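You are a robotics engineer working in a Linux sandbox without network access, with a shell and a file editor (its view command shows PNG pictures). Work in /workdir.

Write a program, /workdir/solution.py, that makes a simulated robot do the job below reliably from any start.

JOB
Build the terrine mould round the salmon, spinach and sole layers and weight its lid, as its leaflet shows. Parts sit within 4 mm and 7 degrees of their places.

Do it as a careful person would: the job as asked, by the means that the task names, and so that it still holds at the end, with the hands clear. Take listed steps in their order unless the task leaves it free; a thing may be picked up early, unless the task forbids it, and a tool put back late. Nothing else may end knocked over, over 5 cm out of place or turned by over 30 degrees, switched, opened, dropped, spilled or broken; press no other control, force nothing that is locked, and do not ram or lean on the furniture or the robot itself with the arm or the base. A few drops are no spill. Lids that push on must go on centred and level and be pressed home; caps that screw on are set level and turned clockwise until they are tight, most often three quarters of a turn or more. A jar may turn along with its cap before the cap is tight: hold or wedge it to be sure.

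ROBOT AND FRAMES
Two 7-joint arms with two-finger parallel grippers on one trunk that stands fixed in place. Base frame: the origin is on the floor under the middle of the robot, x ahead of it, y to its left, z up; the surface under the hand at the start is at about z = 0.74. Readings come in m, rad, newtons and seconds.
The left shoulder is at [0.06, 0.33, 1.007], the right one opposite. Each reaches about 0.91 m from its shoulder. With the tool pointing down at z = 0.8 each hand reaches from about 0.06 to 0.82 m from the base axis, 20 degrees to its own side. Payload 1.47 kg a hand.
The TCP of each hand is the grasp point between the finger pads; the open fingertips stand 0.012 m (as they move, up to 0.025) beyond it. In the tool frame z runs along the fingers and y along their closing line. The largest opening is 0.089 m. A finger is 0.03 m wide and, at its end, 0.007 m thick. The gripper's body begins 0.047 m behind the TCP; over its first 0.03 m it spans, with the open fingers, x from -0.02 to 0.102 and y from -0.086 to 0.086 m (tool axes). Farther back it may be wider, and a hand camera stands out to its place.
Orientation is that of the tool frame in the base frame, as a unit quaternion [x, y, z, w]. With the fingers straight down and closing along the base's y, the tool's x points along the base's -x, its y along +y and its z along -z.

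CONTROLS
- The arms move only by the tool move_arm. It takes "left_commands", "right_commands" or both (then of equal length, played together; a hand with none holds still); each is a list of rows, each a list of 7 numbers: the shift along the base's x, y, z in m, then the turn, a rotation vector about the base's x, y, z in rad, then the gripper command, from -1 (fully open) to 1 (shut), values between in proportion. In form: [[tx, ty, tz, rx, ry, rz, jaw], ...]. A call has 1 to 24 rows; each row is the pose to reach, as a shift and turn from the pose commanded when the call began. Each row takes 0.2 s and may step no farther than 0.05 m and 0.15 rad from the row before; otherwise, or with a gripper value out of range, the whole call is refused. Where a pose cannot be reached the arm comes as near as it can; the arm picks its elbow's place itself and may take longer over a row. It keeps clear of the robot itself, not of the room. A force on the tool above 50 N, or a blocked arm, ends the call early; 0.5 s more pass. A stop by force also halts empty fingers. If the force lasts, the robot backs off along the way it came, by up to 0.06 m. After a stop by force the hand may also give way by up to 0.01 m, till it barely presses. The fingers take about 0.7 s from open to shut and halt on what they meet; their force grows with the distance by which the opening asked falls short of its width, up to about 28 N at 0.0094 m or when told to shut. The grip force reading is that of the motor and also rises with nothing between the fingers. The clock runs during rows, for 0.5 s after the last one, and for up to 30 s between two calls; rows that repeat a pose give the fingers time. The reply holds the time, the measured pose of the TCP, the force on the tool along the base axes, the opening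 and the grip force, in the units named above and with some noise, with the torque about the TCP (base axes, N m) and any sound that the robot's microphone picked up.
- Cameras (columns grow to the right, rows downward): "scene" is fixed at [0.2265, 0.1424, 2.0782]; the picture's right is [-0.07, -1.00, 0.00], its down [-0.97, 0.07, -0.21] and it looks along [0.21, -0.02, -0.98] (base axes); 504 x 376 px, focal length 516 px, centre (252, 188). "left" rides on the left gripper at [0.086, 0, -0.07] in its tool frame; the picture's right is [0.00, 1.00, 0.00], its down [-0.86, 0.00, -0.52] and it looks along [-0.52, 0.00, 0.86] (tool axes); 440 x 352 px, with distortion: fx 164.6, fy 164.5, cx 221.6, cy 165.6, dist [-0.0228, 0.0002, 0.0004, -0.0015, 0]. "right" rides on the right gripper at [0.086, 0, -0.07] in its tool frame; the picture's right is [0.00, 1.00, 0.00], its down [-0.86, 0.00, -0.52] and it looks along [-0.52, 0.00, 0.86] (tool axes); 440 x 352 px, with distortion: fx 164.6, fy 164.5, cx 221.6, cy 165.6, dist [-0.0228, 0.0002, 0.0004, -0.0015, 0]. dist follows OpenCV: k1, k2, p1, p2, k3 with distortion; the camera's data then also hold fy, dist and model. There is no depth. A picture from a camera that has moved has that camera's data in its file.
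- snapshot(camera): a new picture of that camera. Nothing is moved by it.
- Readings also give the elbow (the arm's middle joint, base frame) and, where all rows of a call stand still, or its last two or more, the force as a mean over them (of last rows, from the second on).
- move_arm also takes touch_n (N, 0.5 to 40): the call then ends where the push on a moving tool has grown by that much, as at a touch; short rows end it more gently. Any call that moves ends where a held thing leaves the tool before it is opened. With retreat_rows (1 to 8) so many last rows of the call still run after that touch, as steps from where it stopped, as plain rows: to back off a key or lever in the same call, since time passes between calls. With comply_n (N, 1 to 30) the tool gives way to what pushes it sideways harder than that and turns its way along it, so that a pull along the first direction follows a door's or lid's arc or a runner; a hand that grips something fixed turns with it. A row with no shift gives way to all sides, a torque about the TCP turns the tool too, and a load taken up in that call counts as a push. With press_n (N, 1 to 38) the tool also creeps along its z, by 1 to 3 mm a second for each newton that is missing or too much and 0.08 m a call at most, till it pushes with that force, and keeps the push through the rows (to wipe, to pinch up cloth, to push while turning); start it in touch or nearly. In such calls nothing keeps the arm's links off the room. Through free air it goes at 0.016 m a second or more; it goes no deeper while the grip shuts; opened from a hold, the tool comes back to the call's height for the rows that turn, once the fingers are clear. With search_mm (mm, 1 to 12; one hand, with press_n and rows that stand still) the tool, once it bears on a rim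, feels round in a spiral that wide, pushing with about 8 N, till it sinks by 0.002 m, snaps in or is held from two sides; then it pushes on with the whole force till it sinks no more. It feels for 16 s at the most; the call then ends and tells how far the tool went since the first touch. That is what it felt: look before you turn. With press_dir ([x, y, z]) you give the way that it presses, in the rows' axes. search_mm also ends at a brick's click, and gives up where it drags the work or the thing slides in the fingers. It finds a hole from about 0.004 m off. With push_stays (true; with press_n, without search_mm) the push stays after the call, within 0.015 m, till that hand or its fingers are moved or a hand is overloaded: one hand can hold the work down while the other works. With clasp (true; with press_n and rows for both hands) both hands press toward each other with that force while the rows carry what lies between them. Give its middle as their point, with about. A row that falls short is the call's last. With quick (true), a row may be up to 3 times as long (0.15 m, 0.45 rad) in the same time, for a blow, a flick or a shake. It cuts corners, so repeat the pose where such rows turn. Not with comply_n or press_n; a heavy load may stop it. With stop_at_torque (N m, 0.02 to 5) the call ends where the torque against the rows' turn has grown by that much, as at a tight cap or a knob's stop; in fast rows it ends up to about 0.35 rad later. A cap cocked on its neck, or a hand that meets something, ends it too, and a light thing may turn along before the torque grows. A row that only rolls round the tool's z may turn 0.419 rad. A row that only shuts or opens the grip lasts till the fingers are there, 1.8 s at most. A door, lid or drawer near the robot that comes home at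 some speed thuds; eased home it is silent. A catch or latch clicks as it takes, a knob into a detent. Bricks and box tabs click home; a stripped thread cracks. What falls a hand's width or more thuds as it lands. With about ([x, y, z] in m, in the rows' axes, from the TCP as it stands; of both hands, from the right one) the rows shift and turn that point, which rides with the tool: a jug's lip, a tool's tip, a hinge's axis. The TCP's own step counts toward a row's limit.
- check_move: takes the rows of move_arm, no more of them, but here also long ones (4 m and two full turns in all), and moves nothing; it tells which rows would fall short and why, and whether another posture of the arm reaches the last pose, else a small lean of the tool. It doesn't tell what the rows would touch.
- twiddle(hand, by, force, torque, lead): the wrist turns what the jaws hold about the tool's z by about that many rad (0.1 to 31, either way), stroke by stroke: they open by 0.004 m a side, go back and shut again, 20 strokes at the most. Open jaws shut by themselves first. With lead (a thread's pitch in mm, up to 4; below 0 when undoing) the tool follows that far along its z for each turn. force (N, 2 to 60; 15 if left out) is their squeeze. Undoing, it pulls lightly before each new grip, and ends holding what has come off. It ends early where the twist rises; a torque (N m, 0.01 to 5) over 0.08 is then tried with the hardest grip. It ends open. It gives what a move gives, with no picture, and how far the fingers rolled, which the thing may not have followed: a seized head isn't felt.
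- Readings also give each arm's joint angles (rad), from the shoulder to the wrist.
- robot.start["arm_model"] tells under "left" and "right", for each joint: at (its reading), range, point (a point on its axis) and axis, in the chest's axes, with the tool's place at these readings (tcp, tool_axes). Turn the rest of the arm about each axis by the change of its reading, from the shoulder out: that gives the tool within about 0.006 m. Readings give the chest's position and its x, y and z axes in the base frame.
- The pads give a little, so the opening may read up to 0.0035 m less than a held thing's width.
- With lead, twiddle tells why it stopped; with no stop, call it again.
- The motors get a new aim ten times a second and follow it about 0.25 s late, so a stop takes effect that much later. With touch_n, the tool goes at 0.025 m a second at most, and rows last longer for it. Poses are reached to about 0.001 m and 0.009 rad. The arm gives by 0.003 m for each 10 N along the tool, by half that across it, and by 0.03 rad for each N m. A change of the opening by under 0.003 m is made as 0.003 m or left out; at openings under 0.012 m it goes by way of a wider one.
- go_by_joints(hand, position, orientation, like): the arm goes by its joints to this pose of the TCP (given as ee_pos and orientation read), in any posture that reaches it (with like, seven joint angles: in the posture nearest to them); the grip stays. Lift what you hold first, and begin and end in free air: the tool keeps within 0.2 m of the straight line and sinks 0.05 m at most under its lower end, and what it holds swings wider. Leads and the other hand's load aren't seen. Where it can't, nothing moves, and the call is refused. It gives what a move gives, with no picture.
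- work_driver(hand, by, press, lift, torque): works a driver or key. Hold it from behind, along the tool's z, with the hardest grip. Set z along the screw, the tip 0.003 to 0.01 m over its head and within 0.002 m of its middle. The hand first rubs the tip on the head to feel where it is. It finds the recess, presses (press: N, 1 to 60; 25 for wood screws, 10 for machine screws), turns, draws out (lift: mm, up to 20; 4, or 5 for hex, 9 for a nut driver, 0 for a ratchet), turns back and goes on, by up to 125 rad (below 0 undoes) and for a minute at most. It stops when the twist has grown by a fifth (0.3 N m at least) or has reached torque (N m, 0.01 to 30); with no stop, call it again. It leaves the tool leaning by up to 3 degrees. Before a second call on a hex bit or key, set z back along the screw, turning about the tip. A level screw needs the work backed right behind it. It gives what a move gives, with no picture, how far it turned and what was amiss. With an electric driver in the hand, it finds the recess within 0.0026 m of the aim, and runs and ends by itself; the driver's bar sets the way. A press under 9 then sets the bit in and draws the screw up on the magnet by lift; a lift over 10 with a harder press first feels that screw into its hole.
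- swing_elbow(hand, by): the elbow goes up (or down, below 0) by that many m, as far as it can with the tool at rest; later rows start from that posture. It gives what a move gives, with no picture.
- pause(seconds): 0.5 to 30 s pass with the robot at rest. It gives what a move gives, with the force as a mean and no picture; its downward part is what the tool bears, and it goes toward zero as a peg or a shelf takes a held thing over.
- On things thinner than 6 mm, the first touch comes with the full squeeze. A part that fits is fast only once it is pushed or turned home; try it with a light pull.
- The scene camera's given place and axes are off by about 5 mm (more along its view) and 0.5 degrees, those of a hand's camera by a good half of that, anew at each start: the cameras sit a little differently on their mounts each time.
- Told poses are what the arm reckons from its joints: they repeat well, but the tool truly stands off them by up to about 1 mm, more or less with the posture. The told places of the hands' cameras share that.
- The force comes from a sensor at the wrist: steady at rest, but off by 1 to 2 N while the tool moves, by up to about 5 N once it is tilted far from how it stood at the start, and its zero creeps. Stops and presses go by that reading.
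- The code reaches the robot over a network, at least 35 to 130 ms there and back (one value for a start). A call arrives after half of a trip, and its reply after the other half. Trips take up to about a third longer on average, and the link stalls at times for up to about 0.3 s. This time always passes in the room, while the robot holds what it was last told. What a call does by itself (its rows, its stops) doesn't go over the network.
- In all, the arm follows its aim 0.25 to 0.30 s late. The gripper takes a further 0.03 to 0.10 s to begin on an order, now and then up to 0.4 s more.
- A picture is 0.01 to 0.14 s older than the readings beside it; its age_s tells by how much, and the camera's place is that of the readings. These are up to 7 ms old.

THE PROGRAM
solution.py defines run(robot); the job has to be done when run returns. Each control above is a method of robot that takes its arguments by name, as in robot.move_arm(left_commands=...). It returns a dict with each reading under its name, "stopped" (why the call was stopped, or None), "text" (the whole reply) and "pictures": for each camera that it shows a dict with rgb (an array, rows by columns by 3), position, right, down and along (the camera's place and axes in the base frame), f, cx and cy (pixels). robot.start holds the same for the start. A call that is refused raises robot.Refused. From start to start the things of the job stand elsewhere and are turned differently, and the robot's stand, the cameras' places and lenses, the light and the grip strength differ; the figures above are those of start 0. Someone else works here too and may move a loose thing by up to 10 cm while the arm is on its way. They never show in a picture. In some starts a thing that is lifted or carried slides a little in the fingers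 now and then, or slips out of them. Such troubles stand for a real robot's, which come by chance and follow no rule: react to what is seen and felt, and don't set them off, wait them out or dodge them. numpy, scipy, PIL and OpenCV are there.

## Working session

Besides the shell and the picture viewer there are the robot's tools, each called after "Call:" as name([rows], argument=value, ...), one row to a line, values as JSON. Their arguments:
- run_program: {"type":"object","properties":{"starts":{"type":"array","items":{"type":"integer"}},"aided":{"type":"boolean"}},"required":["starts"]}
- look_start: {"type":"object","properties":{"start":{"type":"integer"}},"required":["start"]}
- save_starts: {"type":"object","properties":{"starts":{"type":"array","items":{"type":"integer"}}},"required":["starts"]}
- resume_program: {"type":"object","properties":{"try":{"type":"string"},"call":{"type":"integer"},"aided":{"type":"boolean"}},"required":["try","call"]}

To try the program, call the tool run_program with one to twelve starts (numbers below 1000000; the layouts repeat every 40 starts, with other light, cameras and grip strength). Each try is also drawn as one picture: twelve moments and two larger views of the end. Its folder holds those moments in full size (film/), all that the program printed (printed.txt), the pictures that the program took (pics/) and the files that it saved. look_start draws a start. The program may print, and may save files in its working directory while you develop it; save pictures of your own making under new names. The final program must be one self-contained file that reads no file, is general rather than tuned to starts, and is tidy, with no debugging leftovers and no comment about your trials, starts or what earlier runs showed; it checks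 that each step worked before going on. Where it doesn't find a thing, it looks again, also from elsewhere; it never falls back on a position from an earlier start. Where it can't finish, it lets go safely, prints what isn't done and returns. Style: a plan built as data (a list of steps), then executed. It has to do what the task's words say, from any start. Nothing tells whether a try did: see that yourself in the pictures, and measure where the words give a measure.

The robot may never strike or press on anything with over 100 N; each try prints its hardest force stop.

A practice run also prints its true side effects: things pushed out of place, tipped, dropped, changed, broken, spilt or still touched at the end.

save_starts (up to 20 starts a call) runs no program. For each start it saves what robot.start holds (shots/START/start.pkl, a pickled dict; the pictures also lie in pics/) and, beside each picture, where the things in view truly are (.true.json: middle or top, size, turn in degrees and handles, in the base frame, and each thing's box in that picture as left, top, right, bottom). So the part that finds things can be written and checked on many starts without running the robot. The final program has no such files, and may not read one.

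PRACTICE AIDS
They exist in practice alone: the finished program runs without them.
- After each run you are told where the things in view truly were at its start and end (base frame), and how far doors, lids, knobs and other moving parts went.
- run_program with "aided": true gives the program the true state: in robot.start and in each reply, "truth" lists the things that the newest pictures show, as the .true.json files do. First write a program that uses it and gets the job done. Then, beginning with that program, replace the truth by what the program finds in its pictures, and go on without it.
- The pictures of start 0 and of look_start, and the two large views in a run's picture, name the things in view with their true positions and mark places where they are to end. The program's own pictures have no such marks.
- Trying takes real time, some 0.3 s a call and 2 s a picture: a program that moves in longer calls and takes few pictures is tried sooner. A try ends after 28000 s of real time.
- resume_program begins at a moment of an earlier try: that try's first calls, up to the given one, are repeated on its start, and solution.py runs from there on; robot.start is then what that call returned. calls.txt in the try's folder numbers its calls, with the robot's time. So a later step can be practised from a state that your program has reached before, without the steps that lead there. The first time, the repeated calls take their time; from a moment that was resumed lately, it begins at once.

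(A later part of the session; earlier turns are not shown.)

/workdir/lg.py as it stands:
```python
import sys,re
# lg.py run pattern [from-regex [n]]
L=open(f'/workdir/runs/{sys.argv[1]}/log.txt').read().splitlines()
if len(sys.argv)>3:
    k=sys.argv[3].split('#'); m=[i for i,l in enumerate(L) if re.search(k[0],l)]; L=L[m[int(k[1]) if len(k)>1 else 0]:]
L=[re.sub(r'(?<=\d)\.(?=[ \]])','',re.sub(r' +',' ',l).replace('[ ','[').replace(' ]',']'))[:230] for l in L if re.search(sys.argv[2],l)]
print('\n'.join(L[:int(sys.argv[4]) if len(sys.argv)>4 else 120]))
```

```bash
cd /workdir && for s in 28 36 37; do echo == $s; python3 lg.py 021_start$s 'CHOOSE|TROUBLE|^locate|^slip|^seat|^load|thud|INSP' 'INJECTED#0' 42 | sed 's/ lean 0.0//; s/ lean 0 / /' | cut -c1-150; done
```

```text
== 28
TROUBLE dev drop
locate end wall [361.4 242.8 752.1] tilt 102 -80 0.62
CHOOSE end wall [443.8 202.4 748.6] [74.5 0 8] left cost 1.0 tilt 0 depth 23 at [0 0 74]
slip [-0 0 -0.3] [-1 -3.4 1.4] w 4.0/20.9
load end wall -0.5 0.48/0.21
load end wall -0.5 0.40/0.21
seat False height 12.2
INSPECT end wall 0.94 [0.1 -1.2 -0.5 6.4] 0.0 1.04/0.92
CHOOSE end wall [397 249.2 760] [-74.5 0 8] left cost 3.6 tilt 0 depth 7 at [0 2 37]
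CHOOSE end wall [397 249.2 760] [-74.5 0 8] right cost 1.0 tilt 0 depth 23 at [0 0 74]
slip [-0.4 -0 0.2] [2.8 3.4 -2.1] w 52.5/23.0
slip [-0.4 -0 0.1] [-10.9 -0.6 -3.7] w 4.5/20.6
TROUBLE the end wall has slid to the fingertips
locate end wall [354.2 241.1 781.9] tilt 13 179 0.49
CHOOSE end wall [362.5 241.1 745.9] [-74.5 0 8] left cost 1.3 tilt -5 depth 23 at [0 0 74]
slip [-0.4 -0.3 0.4] [1.1 -2.2 -2.7] w 4.0/21.0
load end wall 0.5 0.31/0.23
load end wall 10.0 0.37/0.18
seat True height 70.5
TROUBLE the end wall sticks
locate end wall [353.3 241.1 782.2] tilt 13 178 0.5
locate end wall [348.9 239 781.4] tilt 4 9 0.44
locate end wall [353.6 241 782.5] tilt 13 178 0.5
CHOOSE end wall [361.6 241.1 746.1] [-74.5 0 8] left cost 1.3 tilt -5 depth 23 at [0 0 74]
slip [-0.4 -0.5 -0.3] [-1.9 -0.9 -1.7] w 4.0/20.8
load end wall 0.0 0.39/0.10
load end wall 0.5 0.41/0.31
seat False height 11.7
INSPECT end wall 0.91 [0.7 -1.1 1.5 2.9] -2.0 1.16/0.70
CHOOSE clamp [341.5 225.4 740.9] [74.5 0 60] left cost 0.2 tilt 0 depth 21 at [0 0 34]
TROUBLE the clamp is not where it was
locate clamp [217.9 213.7 764.4] tilt 90 90 0.11
locate clamp [630.5 277.1 757] tilt 3 11 0.24
locate clamp [627.2 276.8 773.7] tilt 3 11 0.33
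CHOOSE clamp [627.1 275.9 756.8] [-74.5 0 60] left cost 0.7 tilt 10 depth 21 at [0 0 34]
slip [-0.2 -0.6 -0.5] [1.8 2.1 3.8] w 12.0/23.0
TROUBLE dev drop
locate clamp [607.4 302.7 757.7] tilt 180 -3 0.57
CHOOSE clamp [627.7 275.5 742.2] [-74.5 0 60] left cost 8.0 tilt 35 depth 14 at [0 0 34]
TROUBLE the clamp is not where it was
locate clamp [600.8 303.2 760] tilt 178 -3 0.3
locate clamp [600.4 294.9 758.9] tilt 11 177 0.38
== 36
TROUBLE dev drop
locate end wall [610 70.1 799.7] tilt 1 176 0.34
locate end wall [293.6 324.3 769.7] tilt 55 -177 0.42
locate end wall [417.5 448.7 755.9] tilt 90 0 0.28
CHOOSE end wall [610.5 70.4 762.7] [74.5 0 8] left cost 1.1 tilt 0 depth 23 at [0 0 74]
TROUBLE the end wall is not where it was
locate end wall [482.1 -6.4 759.7] tilt 90 1 0.35
locate end wall [291.9 323.4 770.1] tilt 54 -180 0.4
locate end wall [407.6 404 824.3] tilt 88 89 0.29
CHOOSE end wall [601.6 286.6 747.5] [74.5 0 8] left cost 1.0 tilt 0 depth 23 at [0 0 74]
slip [-0 -0.1 -0.6] [-2.7 4.8 -3.9] w 4.0/25.7
load end wall -2.0 0.42/0.20
load end wall -2.5 0.48/0.25
seat False height 12.1
INSPECT end wall 0.85 [0.1 -0.5 -0.5 5.2] -2.0 0.96/0.31
CHOOSE end wall [481.2 30.6 759.6] [-74.5 0 8] left cost 2.4 tilt 0 depth 12 at [0 2 37]
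CHOOSE end wall [481.2 30.6 759.6] [-74.5 0 8] right cost 1.0 tilt 0 depth 23 at [0 0 74]
TROUBLE the end wall is not where it was
locate end wall [597 -101.2 793] tilt 2 0 0.38
locate end wall [297.4 331.9 742] tilt 90 0 0.46
locate end wall [408.3 448.9 827.6] tilt 91 -92 0.28
CHOOSE end wall [595.6 -100.7 756.1] [-74.5 0 8] right cost 22.1 tilt 0 depth 11 at [0 0 74]
TROUBLE the end wall is not in the fingers
locate end wall [482.9 -66.4 751.8] tilt 87 -179 0.45
CHOOSE end wall [483.7 -103.4 750] [-74.5 0 8] left cost 4.6 tilt 0 depth 12 at [0 2 52]
CHOOSE end wall [483.7 -103.4 750] [-74.5 0 8] right cost 1.0 tilt 0 depth 23 at [0 0 74]
TROUBLE the end wall is not where it was
locate end wall [607.3 9.5 825.5] tilt 90 177 0.37
locate end wall [478 436.3 741.5] tilt 88 -1 0.35
locate end wall [489.4 549.7 741.4] tilt 90 90 0.49
CHOOSE end wall [452.4 549.9 742.2] [-74.5 0 8] left cost 5.0 tilt 0 depth 3.6 at [0 2 37]
CHOOSE end wall [452.4 549.9 742.2] [-74.5 0 8] right cost 1.0 tilt 0 depth 23 at [0 0 74]
TROUBLE the end wall is not where it was
locate end wall [528.2 500.3 745.1] tilt 91 -2 0.49
locate end wall [294.2 324.4 769.7] tilt 55 -177 0.42
locate end wall [418.6 449.6 751.4] tilt 90 179 0.29
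CHOOSE end wall [529.3 537.3 745.6] [-74.5 0 8] left cost 4.6 tilt 5 depth 12 at [20 2 37]
CHOOSE end wall [529.3 537.3 745.6] [-74.5 0 8] right cost 25.8 tilt 10 depth 15 at [-14 0 74]
TROUBLE the fingers met something beside the end wall
locate end wall [481.6 505.8 747] tilt 89 0 0.52
CHOOSE end wall [481.5 542.8 746.6] [-74.5 0 8] left cost 5.0 tilt 0 depth 7 at [0 2 37]
CHOOSE end wall [481.5 542.8 746.6] [-74.5 0 8] right cost 1.0 tilt 0 depth 23 at [0 0 74]
== 37
TROUBLE dev drop
locate end wall [451.9 259.9 746] tilt 92 -55 0.52
CHOOSE end wall [571.7 310.3 747.5] [74.5 0 8] left cost 0.9 tilt 0 depth 23 at [0 0 74]
slip [-0 -0.5 -0.3] [0.6 1.4 -1.4] w 3.9/21.4
load end wall -1.5 0.41/0.18
load end wall -1.5 0.44/0.21
seat False height 11.6
INSPECT end wall 0.98 [-0.3 -0.4 -0.2 2.2] 0.0 1.15/0.77
CHOOSE end wall [482 281.4 747.3] [-74.5 0 8] left cost 3.8 tilt -5 depth 7 at [0 2 37]
CHOOSE end wall [482 281.4 747.3] [-74.5 0 8] right cost 0.9 tilt 0 depth 23 at [0 0 74]
TROUBLE the end wall is not in the fingers
locate end wall [453.1 259.2 741.6] tilt 91 125 0.49
CHOOSE end wall [422.8 237.9 742.8] [-74.5 0 8] left cost 5.0 tilt 0 depth 3.6 at [0 2 37]
CHOOSE end wall [422.8 237.9 742.8] [-74.5 0 8] right cost 0.9 tilt 0 depth 23 at [0 0 74]
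slip [0.3 -0.2 -1.3] [-1 1.6 -0.1] w 52.5/22.5
slip [-0.5 -0.2 0.2] [0.1 -0.9 -1.9] w 3.9/20.9
load end wall -1.0 0.48/0.20
load end wall -0.5 0.51/0.26
seat False height 12.2
INSPECT end wall 0.94 [-0 -0.2 -0.5 1.6] -1.0 1.14/0.76
CHOOSE clamp [436.8 149.3 740.2] [-74.5 0 60] right cost 0.1 tilt 0 depth 21 at [0 0 34]
TROUBLE the clamp is not where it was
locate clamp [319.3 112.5 815.2] tilt 1 90 0.11
locate clamp [492.9 -301.5 760] tilt 6 9 0.29
locate clamp [461.3 -274.4 754.8] tilt 89 -81 0.22
TROUBLE the clamp was not found
locate clamp [381.7 274.2 768.7] tilt 15 90 0.12
locate clamp [501.1 -300.4 760] tilt 6 9 0.27
locate clamp [493.5 -301.1 748.8] tilt 95 9 0.24
TROUBLE the clamp was not found
locate clamp [381.3 278.7 770.4] tilt 16 90 0.11
locate clamp [496.4 -301.2 759.5] tilt 6 9 0.26
locate clamp [461.4 -277.5 750.3] tilt 87 -81 0.23
TROUBLE the clamp was not found
locate clamp [305.1 159.7 757.8] tilt 1 93 0.11
locate clamp [497.7 -300.7 759.9] tilt 6 9 0.26
locate clamp [461.1 -277.3 750.6] tilt 87 -81 0.23
TROUBLE the clamp was not found
locate clamp [381.3 278.8 768.7] tilt 17 90 0.11
locate clamp [862.7 -222.3 760] tilt 1 162 0.21
locate clamp [855.7 -199.5 765.6] tilt 94 -96 0.28
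TROUBLE the clamp was not found
```

```bash
cd /workdir && ls && wc -l src/* && cat build.py && cat src/a_geometry.py src/b_parts.py
```

```text
b1.py
b2.py
b3.py
ba.pkl
ba.py
build.py
d1.py
d10.py
d2.py
d3.py
d4.py
d5.pkl
d5.py
d6.pkl
d6.py
d7.py
d8.py
d9.py
dev.py
dims.py
dr.py
ev.py
explore_lib.py
ik.py
lg.py
mont.py
o1
o2
par1.pkl
par2.pkl
pics
q1.py
q10.py
q2.py
q3.py
q4.py
q5.py
q6.py
q7.py
q8.py
q9.py
runs
s1.py
shots
solution.py
src
src_015
src_016
src_019
start0
t1.py
t2.py
t3.py
t4.py
t5.py
t6.py
t7.py
t8.py
tab.py
v
w1.py
w2.py
w3.py
w4.py
x_drops.py
x_inject.py
  172 src/a_geometry.py
  112 src/b_parts.py
  216 src/c_vision.py
  135 src/d_arm.py
  154 src/e_grips.py
  462 src/f_job.py
   34 src/z_dev.py
 1285 total
import glob,sys
final=sys.argv[1:]==['final']
s=''.join(open(f).read() for f in sorted(glob.glob('/workdir/src/[a-y]_*.py')))
if final: s=''.join(l for l in s.splitlines(True) if not l.rstrip().endswith('# DEV'))
else:
    for f in sys.argv[1:]: s+='\n'+open(f).read()
    s+=open('/workdir/src/z_dev.py').read()
compile(s,'solution.py','exec')
open('/workdir/solution.py','w').write(s); print(len(s.splitlines()),'lines')
"""Builds the terrine mould as its leaflet shows. Lengths are in mm, angles in rad."""
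import contextlib
import functools
import heapq
import itertools
import math
from dataclasses import dataclass, replace

import cv2
import numpy as np
from scipy.spatial.transform import Rotation

TABLE = 740.0   # height of the counter
HIGH = 945.0    # an empty hand travels at this height
WIDEST = 88.8   # opening of the fingers
SQUARE = math.pi / 2
DOWN = np.diag([-1.0, 1.0, -1.0, 1.0])


# ---------------------------------------------------------------- frames and shapes

def frame(shift=(0, 0, 0), turn=(0, 0, 0)):
    result = np.eye(4)
    result[:3, :3] = Rotation.from_rotvec(turn).as_matrix()
    result[:3, 3] = shift
    return result


def level(x=0.0, y=0.0, z=0.0, yaw=0.0):
    return frame((x, y, z), (0, 0, yaw))


def inverse(pose):
    return np.linalg.inv(pose)


def apply(pose, points):
    return points @ pose[:3, :3].T + pose[:3, 3]


def turn_of(matrix):
    return Rotation.from_matrix(matrix[:3, :3]).as_rotvec()


def heading(pose):
    return math.atan2(pose[1, 0], pose[0, 0])


def raised(pose, height):
    return level(z=height) @ pose


def between(start, end, share):
    step = inverse(start) @ end
    return start @ frame(step[:3, 3] * share, turn_of(step) * share)


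def wrapped(angle, period=2 * math.pi):
    return (angle + period / 2) % period - period / 2


def unit(vectors):
    return vectors / (np.linalg.norm(vectors, axis=-1, keepdims=True) + 1e-9)


def dot(a, b):
    return (a * b).sum(-1)


class Shape:
    """Convex solids (face normals, face offsets, corners) and points along their edges.

    An edge point is a place, the piece of edge it stands for, the normals of its two faces and its rounding.
    """

    def __init__(self, solids=(), places=np.zeros((0, 3)), ways=np.zeros((0, 3, 3)), roundings=np.zeros(0)):
        self.solids, self.places, self.ways, self.roundings = list(solids), places, ways, roundings

    def __add__(self, other):
        return Shape(self.solids + other.solids, np.concatenate([self.places, other.places]),
                     np.concatenate([self.ways, other.ways]), np.concatenate([self.roundings, other.roundings]))

    def at(self, pose):
        turn, shift = pose[:3, :3], pose[:3, 3]
        solids = [(normals @ turn.T, offsets + normals @ turn.T @ shift, apply(pose, corners))
                  for normals, offsets, corners in self.solids]
        return Shape(solids, apply(pose, self.places), self.ways @ turn.T, self.roundings)

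    @property
    def middle(self):
        return (self.places.min(0) + self.places.max(0)) / 2

    def distance(self, points):
        result = np.full(len(points), 1e3)
        for normals, offsets, _ in self.solids:
            result = np.minimum(result, (points @ normals.T - offsets).max(1))
        return result

    def hides(self, points, eye, margin):
        hidden = np.zeros(len(points), bool)
        for normals, offsets, _ in self.solids:
            room = offsets + margin - points @ normals.T
            rate = (eye - points) @ normals.T + 1e-9
            enter = np.where(rate < 0, room / rate, 0).max(1)
            leave = np.where(rate > 0, room / rate, 1).min(1)
            hidden |= np.maximum(enter, 0) < leave
        return hidden

    def outline(self, eye, soft=False):
        """The edge points that face the eye: where they appear, and their pieces of edge. Soft adds rounded creases."""
        along, one, two = self.ways.transpose(1, 0, 2)
        facing_one, facing_two = dot(eye - self.places, one), dot(eye - self.places, two)
        contour = facing_one * facing_two < 0
        crease = (facing_one > 0) & (facing_two > 0) & (dot(one, two) < 0.5) & (soft | (self.roundings < 1.5))
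        keep = (contour | crease) & ~self.hides(self.places, eye, -0.05)
        bulge = unit(one * np.where(contour, abs(facing_two), 1)[:, None]
                     + two * np.where(contour, abs(facing_one), 1)[:, None])
        places = self.places + self.roundings[:, None] * (bulge - one - two)
        return places[keep], along[keep]


def prism(ring, foot, top, rounding):
    """An upright solid over a ring of corners given anticlockwise."""
    up = np.array([0.0, 0.0, 1.0])
    low, high = (np.c_[ring, np.full(len(ring), z)] for z in (foot, top))
    sides = unit(np.cross(np.roll(low, -1, 0) - low, up))
    places, ways, roundings = [], [], []
    for k in range(len(ring)):
        for start, end, one, two in ((low[k - 1], low[k], sides[k - 1], -up), (high[k - 1], high[k], sides[k - 1], up),
                                     (low[k], high[k], sides[k - 1], sides[k])):
            length = np.linalg.norm(end - start)
            count = max(round(length / 4), round(1.4 * math.sqrt(length))) if one @ sides[k] < 0.5 else round(length / 4 + 0.5)
            places += [start + (end - start) * (i + 0.5) / count for i in range(count)]
            ways += [[(end - start) / max(count, 1), one, two]] * count
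            roundings += [rounding if one @ two < 0.5 else 0.0] * count
    solid = np.vstack([sides, up, -up]), np.r_[dot(sides, low), top, -foot], np.vstack([low, high])
    return Shape([solid], np.array(places), np.array(ways), np.array(roundings))


def box(x, y, half_x, half_y, foot, top, rounding=0.4):
    return prism(np.array([(1, 1), (-1, 1), (-1, -1), (1, -1)]) * (half_x, half_y) + (x, y), foot, top, rounding)


def cylinder(x, y, radius, foot, top, sides=24):
    angles = np.arange(sides) * 2 * math.pi / sides
    ring = np.c_[np.cos(angles), np.sin(angles)] * radius / math.cos(math.pi / sides)
    return prism(ring + (x, y), foot, top, 0.4)


def union(shapes):
    return sum(shapes, Shape())


def pair(shape):
    return shape + shape.at(level(yaw=math.pi))


def fingertip(opening):
    """How far the fingertips stand beyond the TCP."""
    return math.sqrt(55 ** 2 - (opening / 2 - 8.93) ** 2) - 30.04


def fingers(opening):
    """The fingers in the tool frame."""
    half, tip = opening / 2, fingertip(opening)
    return pair(box(0, half + 3.5, 15, 3.5, tip - 18, tip) + box(0, half + 6, 15, 6, tip - 42, tip - 18)
                + box(0, half + 13, 15, 9, tip - 56, tip - 40) + box(0, half + 21, 12, 13, -47, min(tip - 56, -46)))


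CAMERA_MOUNT = frame((86.2, 0, -70), (0, -0.5435, 0)) @ level(yaw=SQUARE)
HAND_BODY = box(41, 0, 61, 86, -110, -47) + box(0, 0, 45, 55, -260, -77)


# ---------------------------------------------------------------- the parts and the plan

@dataclass(frozen=True, eq=False)
class Hold:
    """A way to take a part between the pads."""
    face: np.ndarray      # on the part: top and middle of the gripped faces, z up, y along the closing line
    width: float
    depth: float          # how far the fingertips reach down from there
    room: float = 20.0    # how much wider the fingers are as they come
    squeeze: float = 0.0  # the opening asked
    cost: float = 0.0
    short: float = 0.0    # how far over its seat the part has to be let go
    feel: bool = False    # whether the fingertips go on down to what the part lies on
    lean: float = 0.0     # how far the fingers come in askew, and so tip the part as they shut


@dataclass(frozen=True, eq=False)
class Kind:
    name: str
    shape: Shape          # the origin is the middle of its foot
    colour: tuple         # log of red/green, blue/green and brightness against the counter; then their spreads
    holds: tuple = ()
    foot: float = TABLE   # height of what it stands on at first
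    turns: int = 2        # in how many turns about its z it looks the same
    sketch: Shape = None  # the edges to search for, where they differ from the shape's
    held: Shape = None    # its shape in the fingers, where that differs
    falls: tuple = ()     # the turns about its x in which it may lie, other than upright
    rescues: tuple = ()   # holds by which one hand takes it from there and offers it to the other


def sideways(x, y, z, yaw=0.0):
    """The faces for holds from either side of a part."""
    return [frame((x, y * side, z), (-side * SQUARE, 0, 0)) @ level(yaw=yaw) for side in (1, -1)]


def layer(name, colour):
    holds = tuple(Hold(level(z=17), 48, depth, 13, 44.5, cost) for depth, cost in ((14.5, 0), (10.5, 2)))
    return Kind(name, box(0, 0, 68, 24, 0, 17, rounding=2.2), colour, holds, TABLE + 4,
                held=box(0, 0, 68, 23.3, 0, 17, rounding=2.2))


CREAM, STEEL = (0, -0.03, 0.2, 0.06, 0.07, 0.25), (0, 0, 0.2, 0.08, 0.1, 0.6)
ANY_COLOUR = (0, 0, 0, 1, 1, 2)
SALMON = layer("salmon layer", (0.36, -0.29, -0.15, 0.15, 0.13, 0.3))
SPINACH = layer("spinach layer", (-0.22, -0.37, -0.78, 0.12, 0.15, 0.35))
SOLE = layer("sole layer", CREAM)
BASE = Kind("base", box(0, 0, 105, 50, 0, 8) + box(0, 0, 68, 26.4, 8, 18) + pair(box(0, 36.5, 62, 4.5, 8, 18))
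            + pair(box(96, 0, 4, 41, 8, 18)), CREAM)
LONG_WALL = Kind("long wall", box(0, 0, 91, 2, 0, 74) + pair(union(box(x, y, 1.5, 2, 0, 74) for x in (70.2, 78.8) for y in (-4, 4))),
                 STEEL, tuple(Hold(level(x, z=74), 4, depth, cost=abs(x) / 8 + cost, short=depth - 11)
                              for x in (0, -25, 25, -45, 45) for depth, cost in ((17, 0), (11, 20))),
                 TABLE + 8, sketch=box(0, 0, 91, 2, 0, 74), falls=(SQUARE / 2, SQUARE),
                 rescues=tuple(Hold(face, 74, depth, 14, cost=cost, feel=depth < 7) for x in (-45, -25, 0, 25, 45)
                               for face in sideways(x, 2, 37) for depth, cost in ((12, 0), (6, 2))))
END_WALL = Kind("end wall", box(0, 0, 26, 2, 0, 74), STEEL,
                (Hold(level(z=74), 4, 23, short=12), Hold(level(z=74), 4, 11, cost=20),
                 *(Hold(level(x, z=74), 4, 15, cost=22, short=16) for x in (-14, 14))),
                TABLE + 8, falls=(SQUARE / 2, SQUARE),
                rescues=tuple(Hold(face, width, depth, 9, cost=cost + more, feel=depth < 8)
                              for width, cost, place in [(52, abs(z - 37) / 12, (0, 2, z, SQUARE)) for z in (-2, 8, 22, 37, 52, 66, 76)]
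                              + [(74, abs(x) / 7, (x, 2, 37)) for x in (-28, -20, 20, 28)]
                              for face in sideways(*place) for depth, more in ((12, 0), (7, 2), (3.6, 5))))
CLAMP = Kind("clamp", box(0, 0, 39, 6, 22.5, 34, rounding=1.2) + pair(box(35.5, 0, 3.5, 2, 0, 22.5)),
             (-0.27, 0.38, -0.45, 0.14, 0.17, 0.35),
             (*(Hold(level(z=34), 12, depth, cost=cost + 60 * abs(lean), lean=lean)
                for depth, cost in ((21, 0), (14, 3)) for lean in (0, -0.08, 0.08, -0.16, 0.16)),
              *(Hold(level(x, z=34), 12, 10, cost=12) for x in (-20, 20))),
             falls=(SQUARE, math.pi),
             rescues=(*(Hold(face, 78, 10, 10.8) for face in sideways(0, 6, 24, SQUARE)),
                      *(Hold(face, 11.5, 8, 12, cost=3) for x in (-14, 14) for face in sideways(x, 6, 28.25)),
                      Hold(DOWN @ level(yaw=SQUARE), 78, 19, 10.8),
                      *(Hold(level(x, z=22.5) @ DOWN, 12, 8, 12, cost=3) for x in (-14, 14))))
LID = Kind("lid", box(0, 0, 66.5, 25, 0, 10) + box(0, 0, 4, 15, 10, 38) + pair(cylinder(37.5, 0, 4, 10, 30, 12)), CREAM,
           (Hold(level(z=38, yaw=SQUARE), 8, 24),))
WEIGHT = Kind("weight", cylinder(0, 0, 19, 0, 30), (0, 0.03, -1.1, 0.08, 0.08, 0.4),
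              tuple(Hold(level(z=30, yaw=k * math.pi / 8), 38, depth, 16, cost=cost)
                    for k in range(8) for depth, cost in ((23, 0), (16, 3))),
              turns=16, falls=(SQUARE,),
              rescues=tuple(Hold(face, width, depth, 14, cost=cost) for width, yaw, depth, cost in
                            ((30, 0, 27, 0), (38, SQUARE, 27, 0), (30, 0, 14, 3)) for face in sideways(0, 19, 15, yaw)))
RACK_SLOTS = ((LONG_WALL, level(0, 24, 8)), (LONG_WALL, level(0, 72, 8)), (END_WALL, level(45, -24, 8)), (END_WALL, level(-45, -24, 8)))
RACK = Kind("rack", box(0, 0, 100, 95, 0, 8) + union(box(x, y, 12, 9.5, 8, 20) for x in (-45, 45) for y in (-24, 24, 72))
            + union(box(x, -72, 42, 9.5, 8, 20) for x in (-53, 53)), (0.18, -0.27, -0.5, 0.07, 0.09, 0.3), turns=1,
            sketch=box(0, 0, 100, 95, 0, 8) + union((kind.sketch or kind.shape).at(slot) for kind, slot in RACK_SLOTS))
TRAY = Kind("tray", box(0, 0, 90, 125, 0, 4) + pair(box(88, 0, 2, 125, 4, 9) + box(0, 123, 86, 2, 4, 9)),
            (-0.15, 0.25, -0.9, 0.15, 0.2, 0.4), sketch=box(0, 0, 90, 125, 0, 9))


@dataclass(frozen=True, eq=False)
class Step:
    kind: Kind
    places: tuple                  # on the base
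    entries: tuple = ()            # heights over its place at which the part meets a narrow opening
    guides: Kind = None            # the parts that form that opening
    tolerance: tuple = (2.5, 2.5, 2.0, 0.05)   # along its x, y and z, and its turn
    sidle: tuple = (level(),)      # offsets from its place: the first for the way down, the others before the last entry


LAYERS = (SALMON, SPINACH, SOLE)
# A long wall comes down clear of the layers; then its rib hooks round their ends and draws them into line.
HOOK = (level(3, 2.5), level(3, 0.2, yaw=-0.031), level(-0.5, 0.2, yaw=-0.031))
PLAN = [
    Step(SALMON, (level(z=18),), tolerance=(1.5, 1.2, 2.5, 0.02)),
    Step(SPINACH, (level(z=35),), tolerance=(1.5, 1.2, 2.5, 0.02)),
    Step(SOLE, (level(z=52),), tolerance=(1.5, 1.2, 2.5, 0.02)),
    Step(LONG_WALL, (level(0, 29.1, 8), level(0, -29.1, 8, math.pi)), entries=(61, 10), tolerance=(2, 2, 2, 0.028), sidle=HOOK),
    Step(END_WALL, (level(74.5, 0, 8, SQUARE), level(-74.5, 0, 8, SQUARE)), entries=(74,), guides=LONG_WALL),
    Step(CLAMP, (level(74.5, 0, 60, SQUARE), level(-74.5, 0, 60, SQUARE)), entries=(22,), guides=LONG_WALL),
    Step(LID, (level(z=69),), entries=(25, 13), guides=LONG_WALL),
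    Step(WEIGHT, (level(37.5, 0, 79), level(-37.5, 0, 79)), entries=(20,), guides=LID),
]
```

```bash
cd /workdir && cat src/c_vision.py
```

```text
# ---------------------------------------------------------------- seeing

def camera_pose(picture):
    pose = np.eye(4)
    axes = np.array([picture["right"], picture["down"], picture["along"]]).T
    pose[:3, :3] = Rotation.from_matrix(axes).as_matrix()
    pose[:3, 3] = np.array(picture["position"]) * 1000
    return pose


def sample(image, pixels):
    pixels = pixels.astype(np.float32)
    return cv2.remap(image, pixels[..., 0], pixels[..., 1], cv2.INTER_LINEAR)


class View:
    """A picture from a hand's camera."""

    def __init__(self, picture, arm):
        self.lens, self.arm = picture, arm
        self.tool = camera_pose(picture) @ inverse(CAMERA_MOUNT)
        self.image = picture["rgb"].astype(np.float32)
        smooth = cv2.GaussianBlur(self.image, (0, 0), 0.5)
        self.slopes = [cv2.Scharr(smooth, -1, 1 - axis, axis, scale=1 / 32) for axis in (0, 1)]
        self.clear = np.zeros(self.image.shape[:2], np.uint8)
        self.clear[3:284, 3:-3] = 1
        for _, _, corners in fingers(arm.opening).solids:
            hull = cv2.convexHull(self.project(apply(self.tool, corners)).round().astype(np.int32))
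            cv2.fillConvexPoly(self.clear, hull, 0)
        self.clear = cv2.erode(self.clear, np.ones((3, 3), np.uint8))

    @property
    def camera(self):
        return self.tool @ self.arm.mount

    def project(self, points):
        x, y, depth = np.moveaxis(apply(inverse(self.camera), points), -1, 0)
        x, y = x / np.maximum(depth, 1e-3), y / np.maximum(depth, 1e-3)
        k1, k2, p1, p2, k3 = self.lens["dist"]
        square = np.minimum(x * x + y * y, 5.0)
        scale = 1 + square * (k1 + square * (k2 + square * k3))
        u = self.lens["f"] * (x * scale + 2 * p1 * x * y + p2 * (square + 2 * x * x)) + self.lens["cx"] - 0.5
        v = self.lens["fy"] * (y * scale + p1 * (square + 2 * y * y) + 2 * p2 * x * y) + self.lens["cy"] - 0.5
        return np.where((square < 5.0)[..., None], np.stack([u, v], -1), -100.0)

    def shows(self, pixels):
        column, row = np.moveaxis(pixels.round().astype(int), -1, 0)
        return self.clear[np.clip(row, 0, self.clear.shape[0] - 1), np.clip(column, 0, self.clear.shape[1] - 1)] > 0

    def likeness(self, colour):
        """Per pixel, how near it comes to a colour that is given against that of the counter."""
        logs = np.log(self.image + 12)
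        tints = np.dstack([logs[..., 0] - logs[..., 1], logs[..., 2] - logs[..., 1], logs.mean(2)])
        seen = tints[self.clear > 0]
        counter = np.median(seen[seen[:, 2] > np.median(seen[:, 2])], axis=0)
        misses = (tints - counter - colour[:3]) / colour[3:]
        return np.exp(-0.5 * dot(misses, misses)).astype(np.float32)

    def profiles(self, shape, others, offsets, soft=False):
        """For each edge point in sight: its place, its weight, the pixels it crosses per mm, and the contrast across it."""
        eye = self.camera[:3, 3]
        places, pieces = shape.outline(eye, soft)
        pixels = self.project(places)
        tangent = self.project(places + pieces / 2) - self.project(places - pieces / 2)
        length = np.linalg.norm(tangent, axis=1)
        keep = self.shows(pixels) & (length > 0.3) & ~others.hides(places, eye, 0.3)
        places, pixels, tangent, weights = places[keep], pixels[keep], unit(tangent[keep]), np.minimum(length[keep] / 2, 1)
        if not len(places):
            return places, weights, places, np.zeros((0, len(offsets)))
        normal = tangent[:, ::-1] * (-1, 1)
        rates = np.stack([dot(self.project(places + step) - pixels, normal) * 10 for step in np.eye(3) / 10], 1)
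        line = pixels[:, None] + normal[:, None] * offsets[:, None]
        dx, dy = (sum(sample(slope, line + k * tangent[:, None]) for k in (-0.8, 0, 0.8)) / 3 for slope in self.slopes)
        across, beside = (np.linalg.norm(dx * way[:, :1, None] + dy * way[:, 1:, None], axis=2) for way in (normal, tangent))
        return places, weights, rates, np.maximum(across - 0.5 * beside, 0) * self.shows(line)


def leverage(places, rates, pivot):
    """Pixels crossed per shift along, and turn about, the axes of the pivot."""
    return np.hstack([rates @ pivot[:3, :3], np.cross(places - pivot[:3, 3], rates) @ pivot[:3, :3]])


def sweep(lever, weights, contrast, offsets, now, reach):
    """The step, in spreads, that lays most edge points on edges of the picture."""
    telling = weights * np.sqrt(dot(lever @ np.linalg.inv(lever.T @ lever + 30 * np.eye(len(now))), lever))
    worth = contrast / (contrast + 5) * (telling / telling.mean())[:, None]
    rows = np.arange(len(lever))

    def best(steps):
        columns = np.clip(((steps @ lever.T - offsets[0]) / (offsets[1] - offsets[0])).round(), 0, len(offsets) - 1)
        return steps[np.argmax(worth[rows, columns.astype(int)].mean(1) - 0.004 * dot(now + steps, now + steps))]

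    step = best(np.random.default_rng(0).normal(size=(2500, lever.shape[1])) * reach * np.linspace(0, 1, 2500)[:, None] ** 0.4)
    for way in list(np.linalg.eigh(lever.T @ lever)[1].T[::-1]) * 2:
        step = best(step + np.sinh(np.linspace(-3, 3, 101))[:, None] * reach / 5 * way)
    return step


def refine(lever, weights, contrast, offsets, now, radius):
    """A robust least-squares step, in spreads, toward the nearest edges; and the share of points that lie on one."""
    left, middle, right = contrast[:, :-2], contrast[:, 1:-1], contrast[:, 2:]
    peaks = np.where((middle > left) & (middle >= right), middle * np.exp(-2 * (offsets[1:-1] / radius) ** 2), 0)
    rows, columns = np.arange(len(lever)), peaks.argmax(1)
    left, middle, right = left[rows, columns], middle[rows, columns], right[rows, columns]
    miss = offsets[columns + 1] + (offsets[1] - offsets[0]) / 2 * (left - right) / np.minimum(left + right - 2 * middle, -1e-6)
    trust = np.clip((middle - 2) / 8, 0, 1) * (peaks.max(1) > 0.1)
    step = np.zeros(lever.shape[1])
    for _ in range(6):
        pull = weights * trust / (1 + ((miss - lever @ step) / (0.3 * radius)) ** 2) ** 2
        step = np.linalg.solve(lever.T @ (lever * pull[:, None]) + np.eye(len(step)), lever.T @ (pull * miss) - now)
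    return step, np.average((trust > 0.1) & (abs(miss - lever @ step) < 0.8), weights=weights)


def fit(shape, pose, views, others, spread, mount_spread=None):
    """Lays the shape's edges on those of the pictures. Returns its pose and the share of edge points seen.

    The spread tells how far the pose may be off along and about level axes through the middle of its foot.
    With mount_spread, the place of the camera on its hand is corrected too.
    """
    pivot = level(*apply(pose, shape.middle)[:2], apply(pose, shape.places)[:, 2].min(), heading(pose))
    spreads = np.r_[spread, () if mount_spread is None else mount_spread]
    now, found, share = np.zeros(len(spreads)), pose, 0.0
    for reach, radius in ((1.0, 30), (0.4, 12), (0, 3), (0, 2), (0, 2)):
        offsets = np.arange(-radius - 1, radius + 1.1, 0.5)
        parts = []
        for view in views:
            places, weights, rates, contrast = view.profiles(shape.at(found), others, offsets, soft=reach > 0)
            lever = np.hstack([leverage(places, rates, pivot), -leverage(places, rates, view.camera)])
            parts.append((lever[:, :len(spreads)] * spreads, weights, contrast))
        edges = [np.concatenate(values) for values in zip(*parts)]
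        if len(edges[0]) < 12:
            return pose, 0.0
        if reach:
            step = sweep(*edges, offsets, now, reach)
        else:
            step, share = refine(*edges, offsets, now, radius)
        now += step
        found = pivot @ frame(*(now * spreads)[:6].reshape(2, 3)) @ inverse(pivot) @ pose
        if mount_spread is not None:
            views[0].arm.mount = views[0].arm.mount @ frame(*(step * spreads)[6:].reshape(2, 3))
    return found, share


def best_fit(shape, poses, views, others, spread):
    return max((fit(shape, pose, views, others, spread) for pose in poses), key=lambda match: match[1])


def slide_scores(shape, pose, view, others, drops):
    """How well the picture shows the shape lower than the pose by each of these lengths."""
    scores = []
    for drop in drops:
        _, weights, rates, contrast = view.profiles(shape.at(raised(pose, -drop)), others, np.array([-0.4, 0, 0.4, -1.6, 1.6]))
        peak = np.maximum(contrast[:, :3].max(1) - contrast[:, 3:].mean(1), 0)
        telling = weights * np.minimum(abs(rates[:, 2]), 0.5) ** 2
        scores.append((telling * peak / (peak + 4)).sum() / (telling.sum() + 0.5))
    return np.array(scores)


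def plan_maps(views, likenesses, ground):
    """The pictures laid on a level grid: edge direction (cosine and sine of twice its angle) and likeness of colour."""
    total, weights = 0.0, 0.02
    for view, likeness in zip(views, likenesses):
        pixels = view.project(ground)
        flat = cv2.GaussianBlur(np.log(sample(view.image, pixels) + 30), (0, 0), 0.6)
        dx, dy = (cv2.Scharr(flat, -1, axis, 1 - axis, scale=1 / 32) for axis in (0, 1))
        power = dot(dx, dx) + dot(dy, dy) + 0.025 ** 2
        maps = np.dstack([(dot(dx, dx) - dot(dy, dy)) / power, 2 * dot(dx, dy) / power, sample(likeness, pixels)])
        rays = view.camera[:3, 3] - ground
        weight = cv2.erode(view.shows(pixels).astype(np.uint8), np.ones((3, 3))) * (rays[..., 2] ** 2 / dot(rays, rays)) ** 2
        total, weights = total + maps * weight[..., None], weights + weight[..., None]
    maps = cv2.GaussianBlur((total / weights).astype(np.float32), (0, 0), 0.7)
    maps[..., :2] -= 0.7 * cv2.GaussianBlur(maps, (0, 0), 5)[..., :2]
    return maps.transpose(2, 0, 1).copy()


def search(kind, rest, views, area, taken):
    """Yields (score, pose), best first, where the area (x from, x to, y from, y to) looks like the thing from above."""
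    shape = (kind.sketch or kind.shape).at(rest)
    upper = shape.ways[:, 1:, 2].max(1) > 0.1
    tops = Shape(shape.solids, shape.places[upper], shape.ways[upper], shape.roundings[upper])
    places, along = tops.outline(np.array([0, 0, 1e5]))
    places, along = (values[::len(places) // 60 or 1] for values in (places, unit(along)))
    cell, span = 2.0, np.linalg.norm(places[:, :2], axis=1).max()
    border, inset = math.ceil(span / cell), 0.85 if span > 120 else 0.6
    xs, ys = (np.arange(area[k] - border * cell, area[k + 1] + border * cell, cell) for k in (0, 2))
    grid = np.stack(np.meshgrid(xs, ys, indexing="ij"), -1)
    likenesses = [view.likeness(kind.colour) for view in views]
    heights, crosswise = (places[:, 2] / 4).round(), (abs(along[:, 1]) > 0.7).astype(int)
    maps = {z: plan_maps(views, likenesses, np.dstack([grid, np.full(grid.shape[:2], places[heights == z, 2].mean())]))
            for z in set(heights)}
    spots = grid[border:-border, border:-border]
    best, best_yaw = np.zeros((2, *spots.shape[:2]))

    def shifted(layer, place):
        i, j = (border + round(value / cell) for value in place[:2])
        return layer[i:i + len(spots), j:j + spots.shape[1]]

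    for yaw in np.arange(0, 2 * math.pi / (kind.turns if rest[2, 2] > 0.999 else 1), 5 / span):
        edges, colour = np.zeros((2, *best.shape), np.float32), np.zeros(best.shape, np.float32)
        for place, way, z, group in zip(apply(level(yaw=yaw), places), along, heights, crosswise):
            twice = 2 * (math.atan2(way[1], way[0]) + yaw)
            edges[group] -= math.cos(twice) * shifted(maps[z][0], place) + math.sin(twice) * shifted(maps[z][1], place)
            colour += shifted(maps[z][2], place * inset)
        weaker = (edges / np.bincount(crosswise)[:, None, None].astype(np.float32)).min(0)
        score = (edges.sum(0) / len(places) + weaker) / 2 * np.sqrt(colour / len(places))
        best_yaw[score > best] = yaw
        best = np.maximum(best, score)
    spots, best, best_yaw = spots.reshape(-1, 2), best.ravel(), best_yaw.ravel()
    for z in np.linspace(shape.places[:, 2].min() + 3, shape.places[:, 2].max() - 3, 3):
        best[taken.distance(np.c_[spots, np.full(len(spots), z)]) < 2] = 0
    while best.max() > 0:
        k = best.argmax()
        yield best[k], level(*spots[k], 0, best_yaw[k]) @ rest
        best[np.linalg.norm(spots - spots[k], axis=1) < 25] = 0
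```

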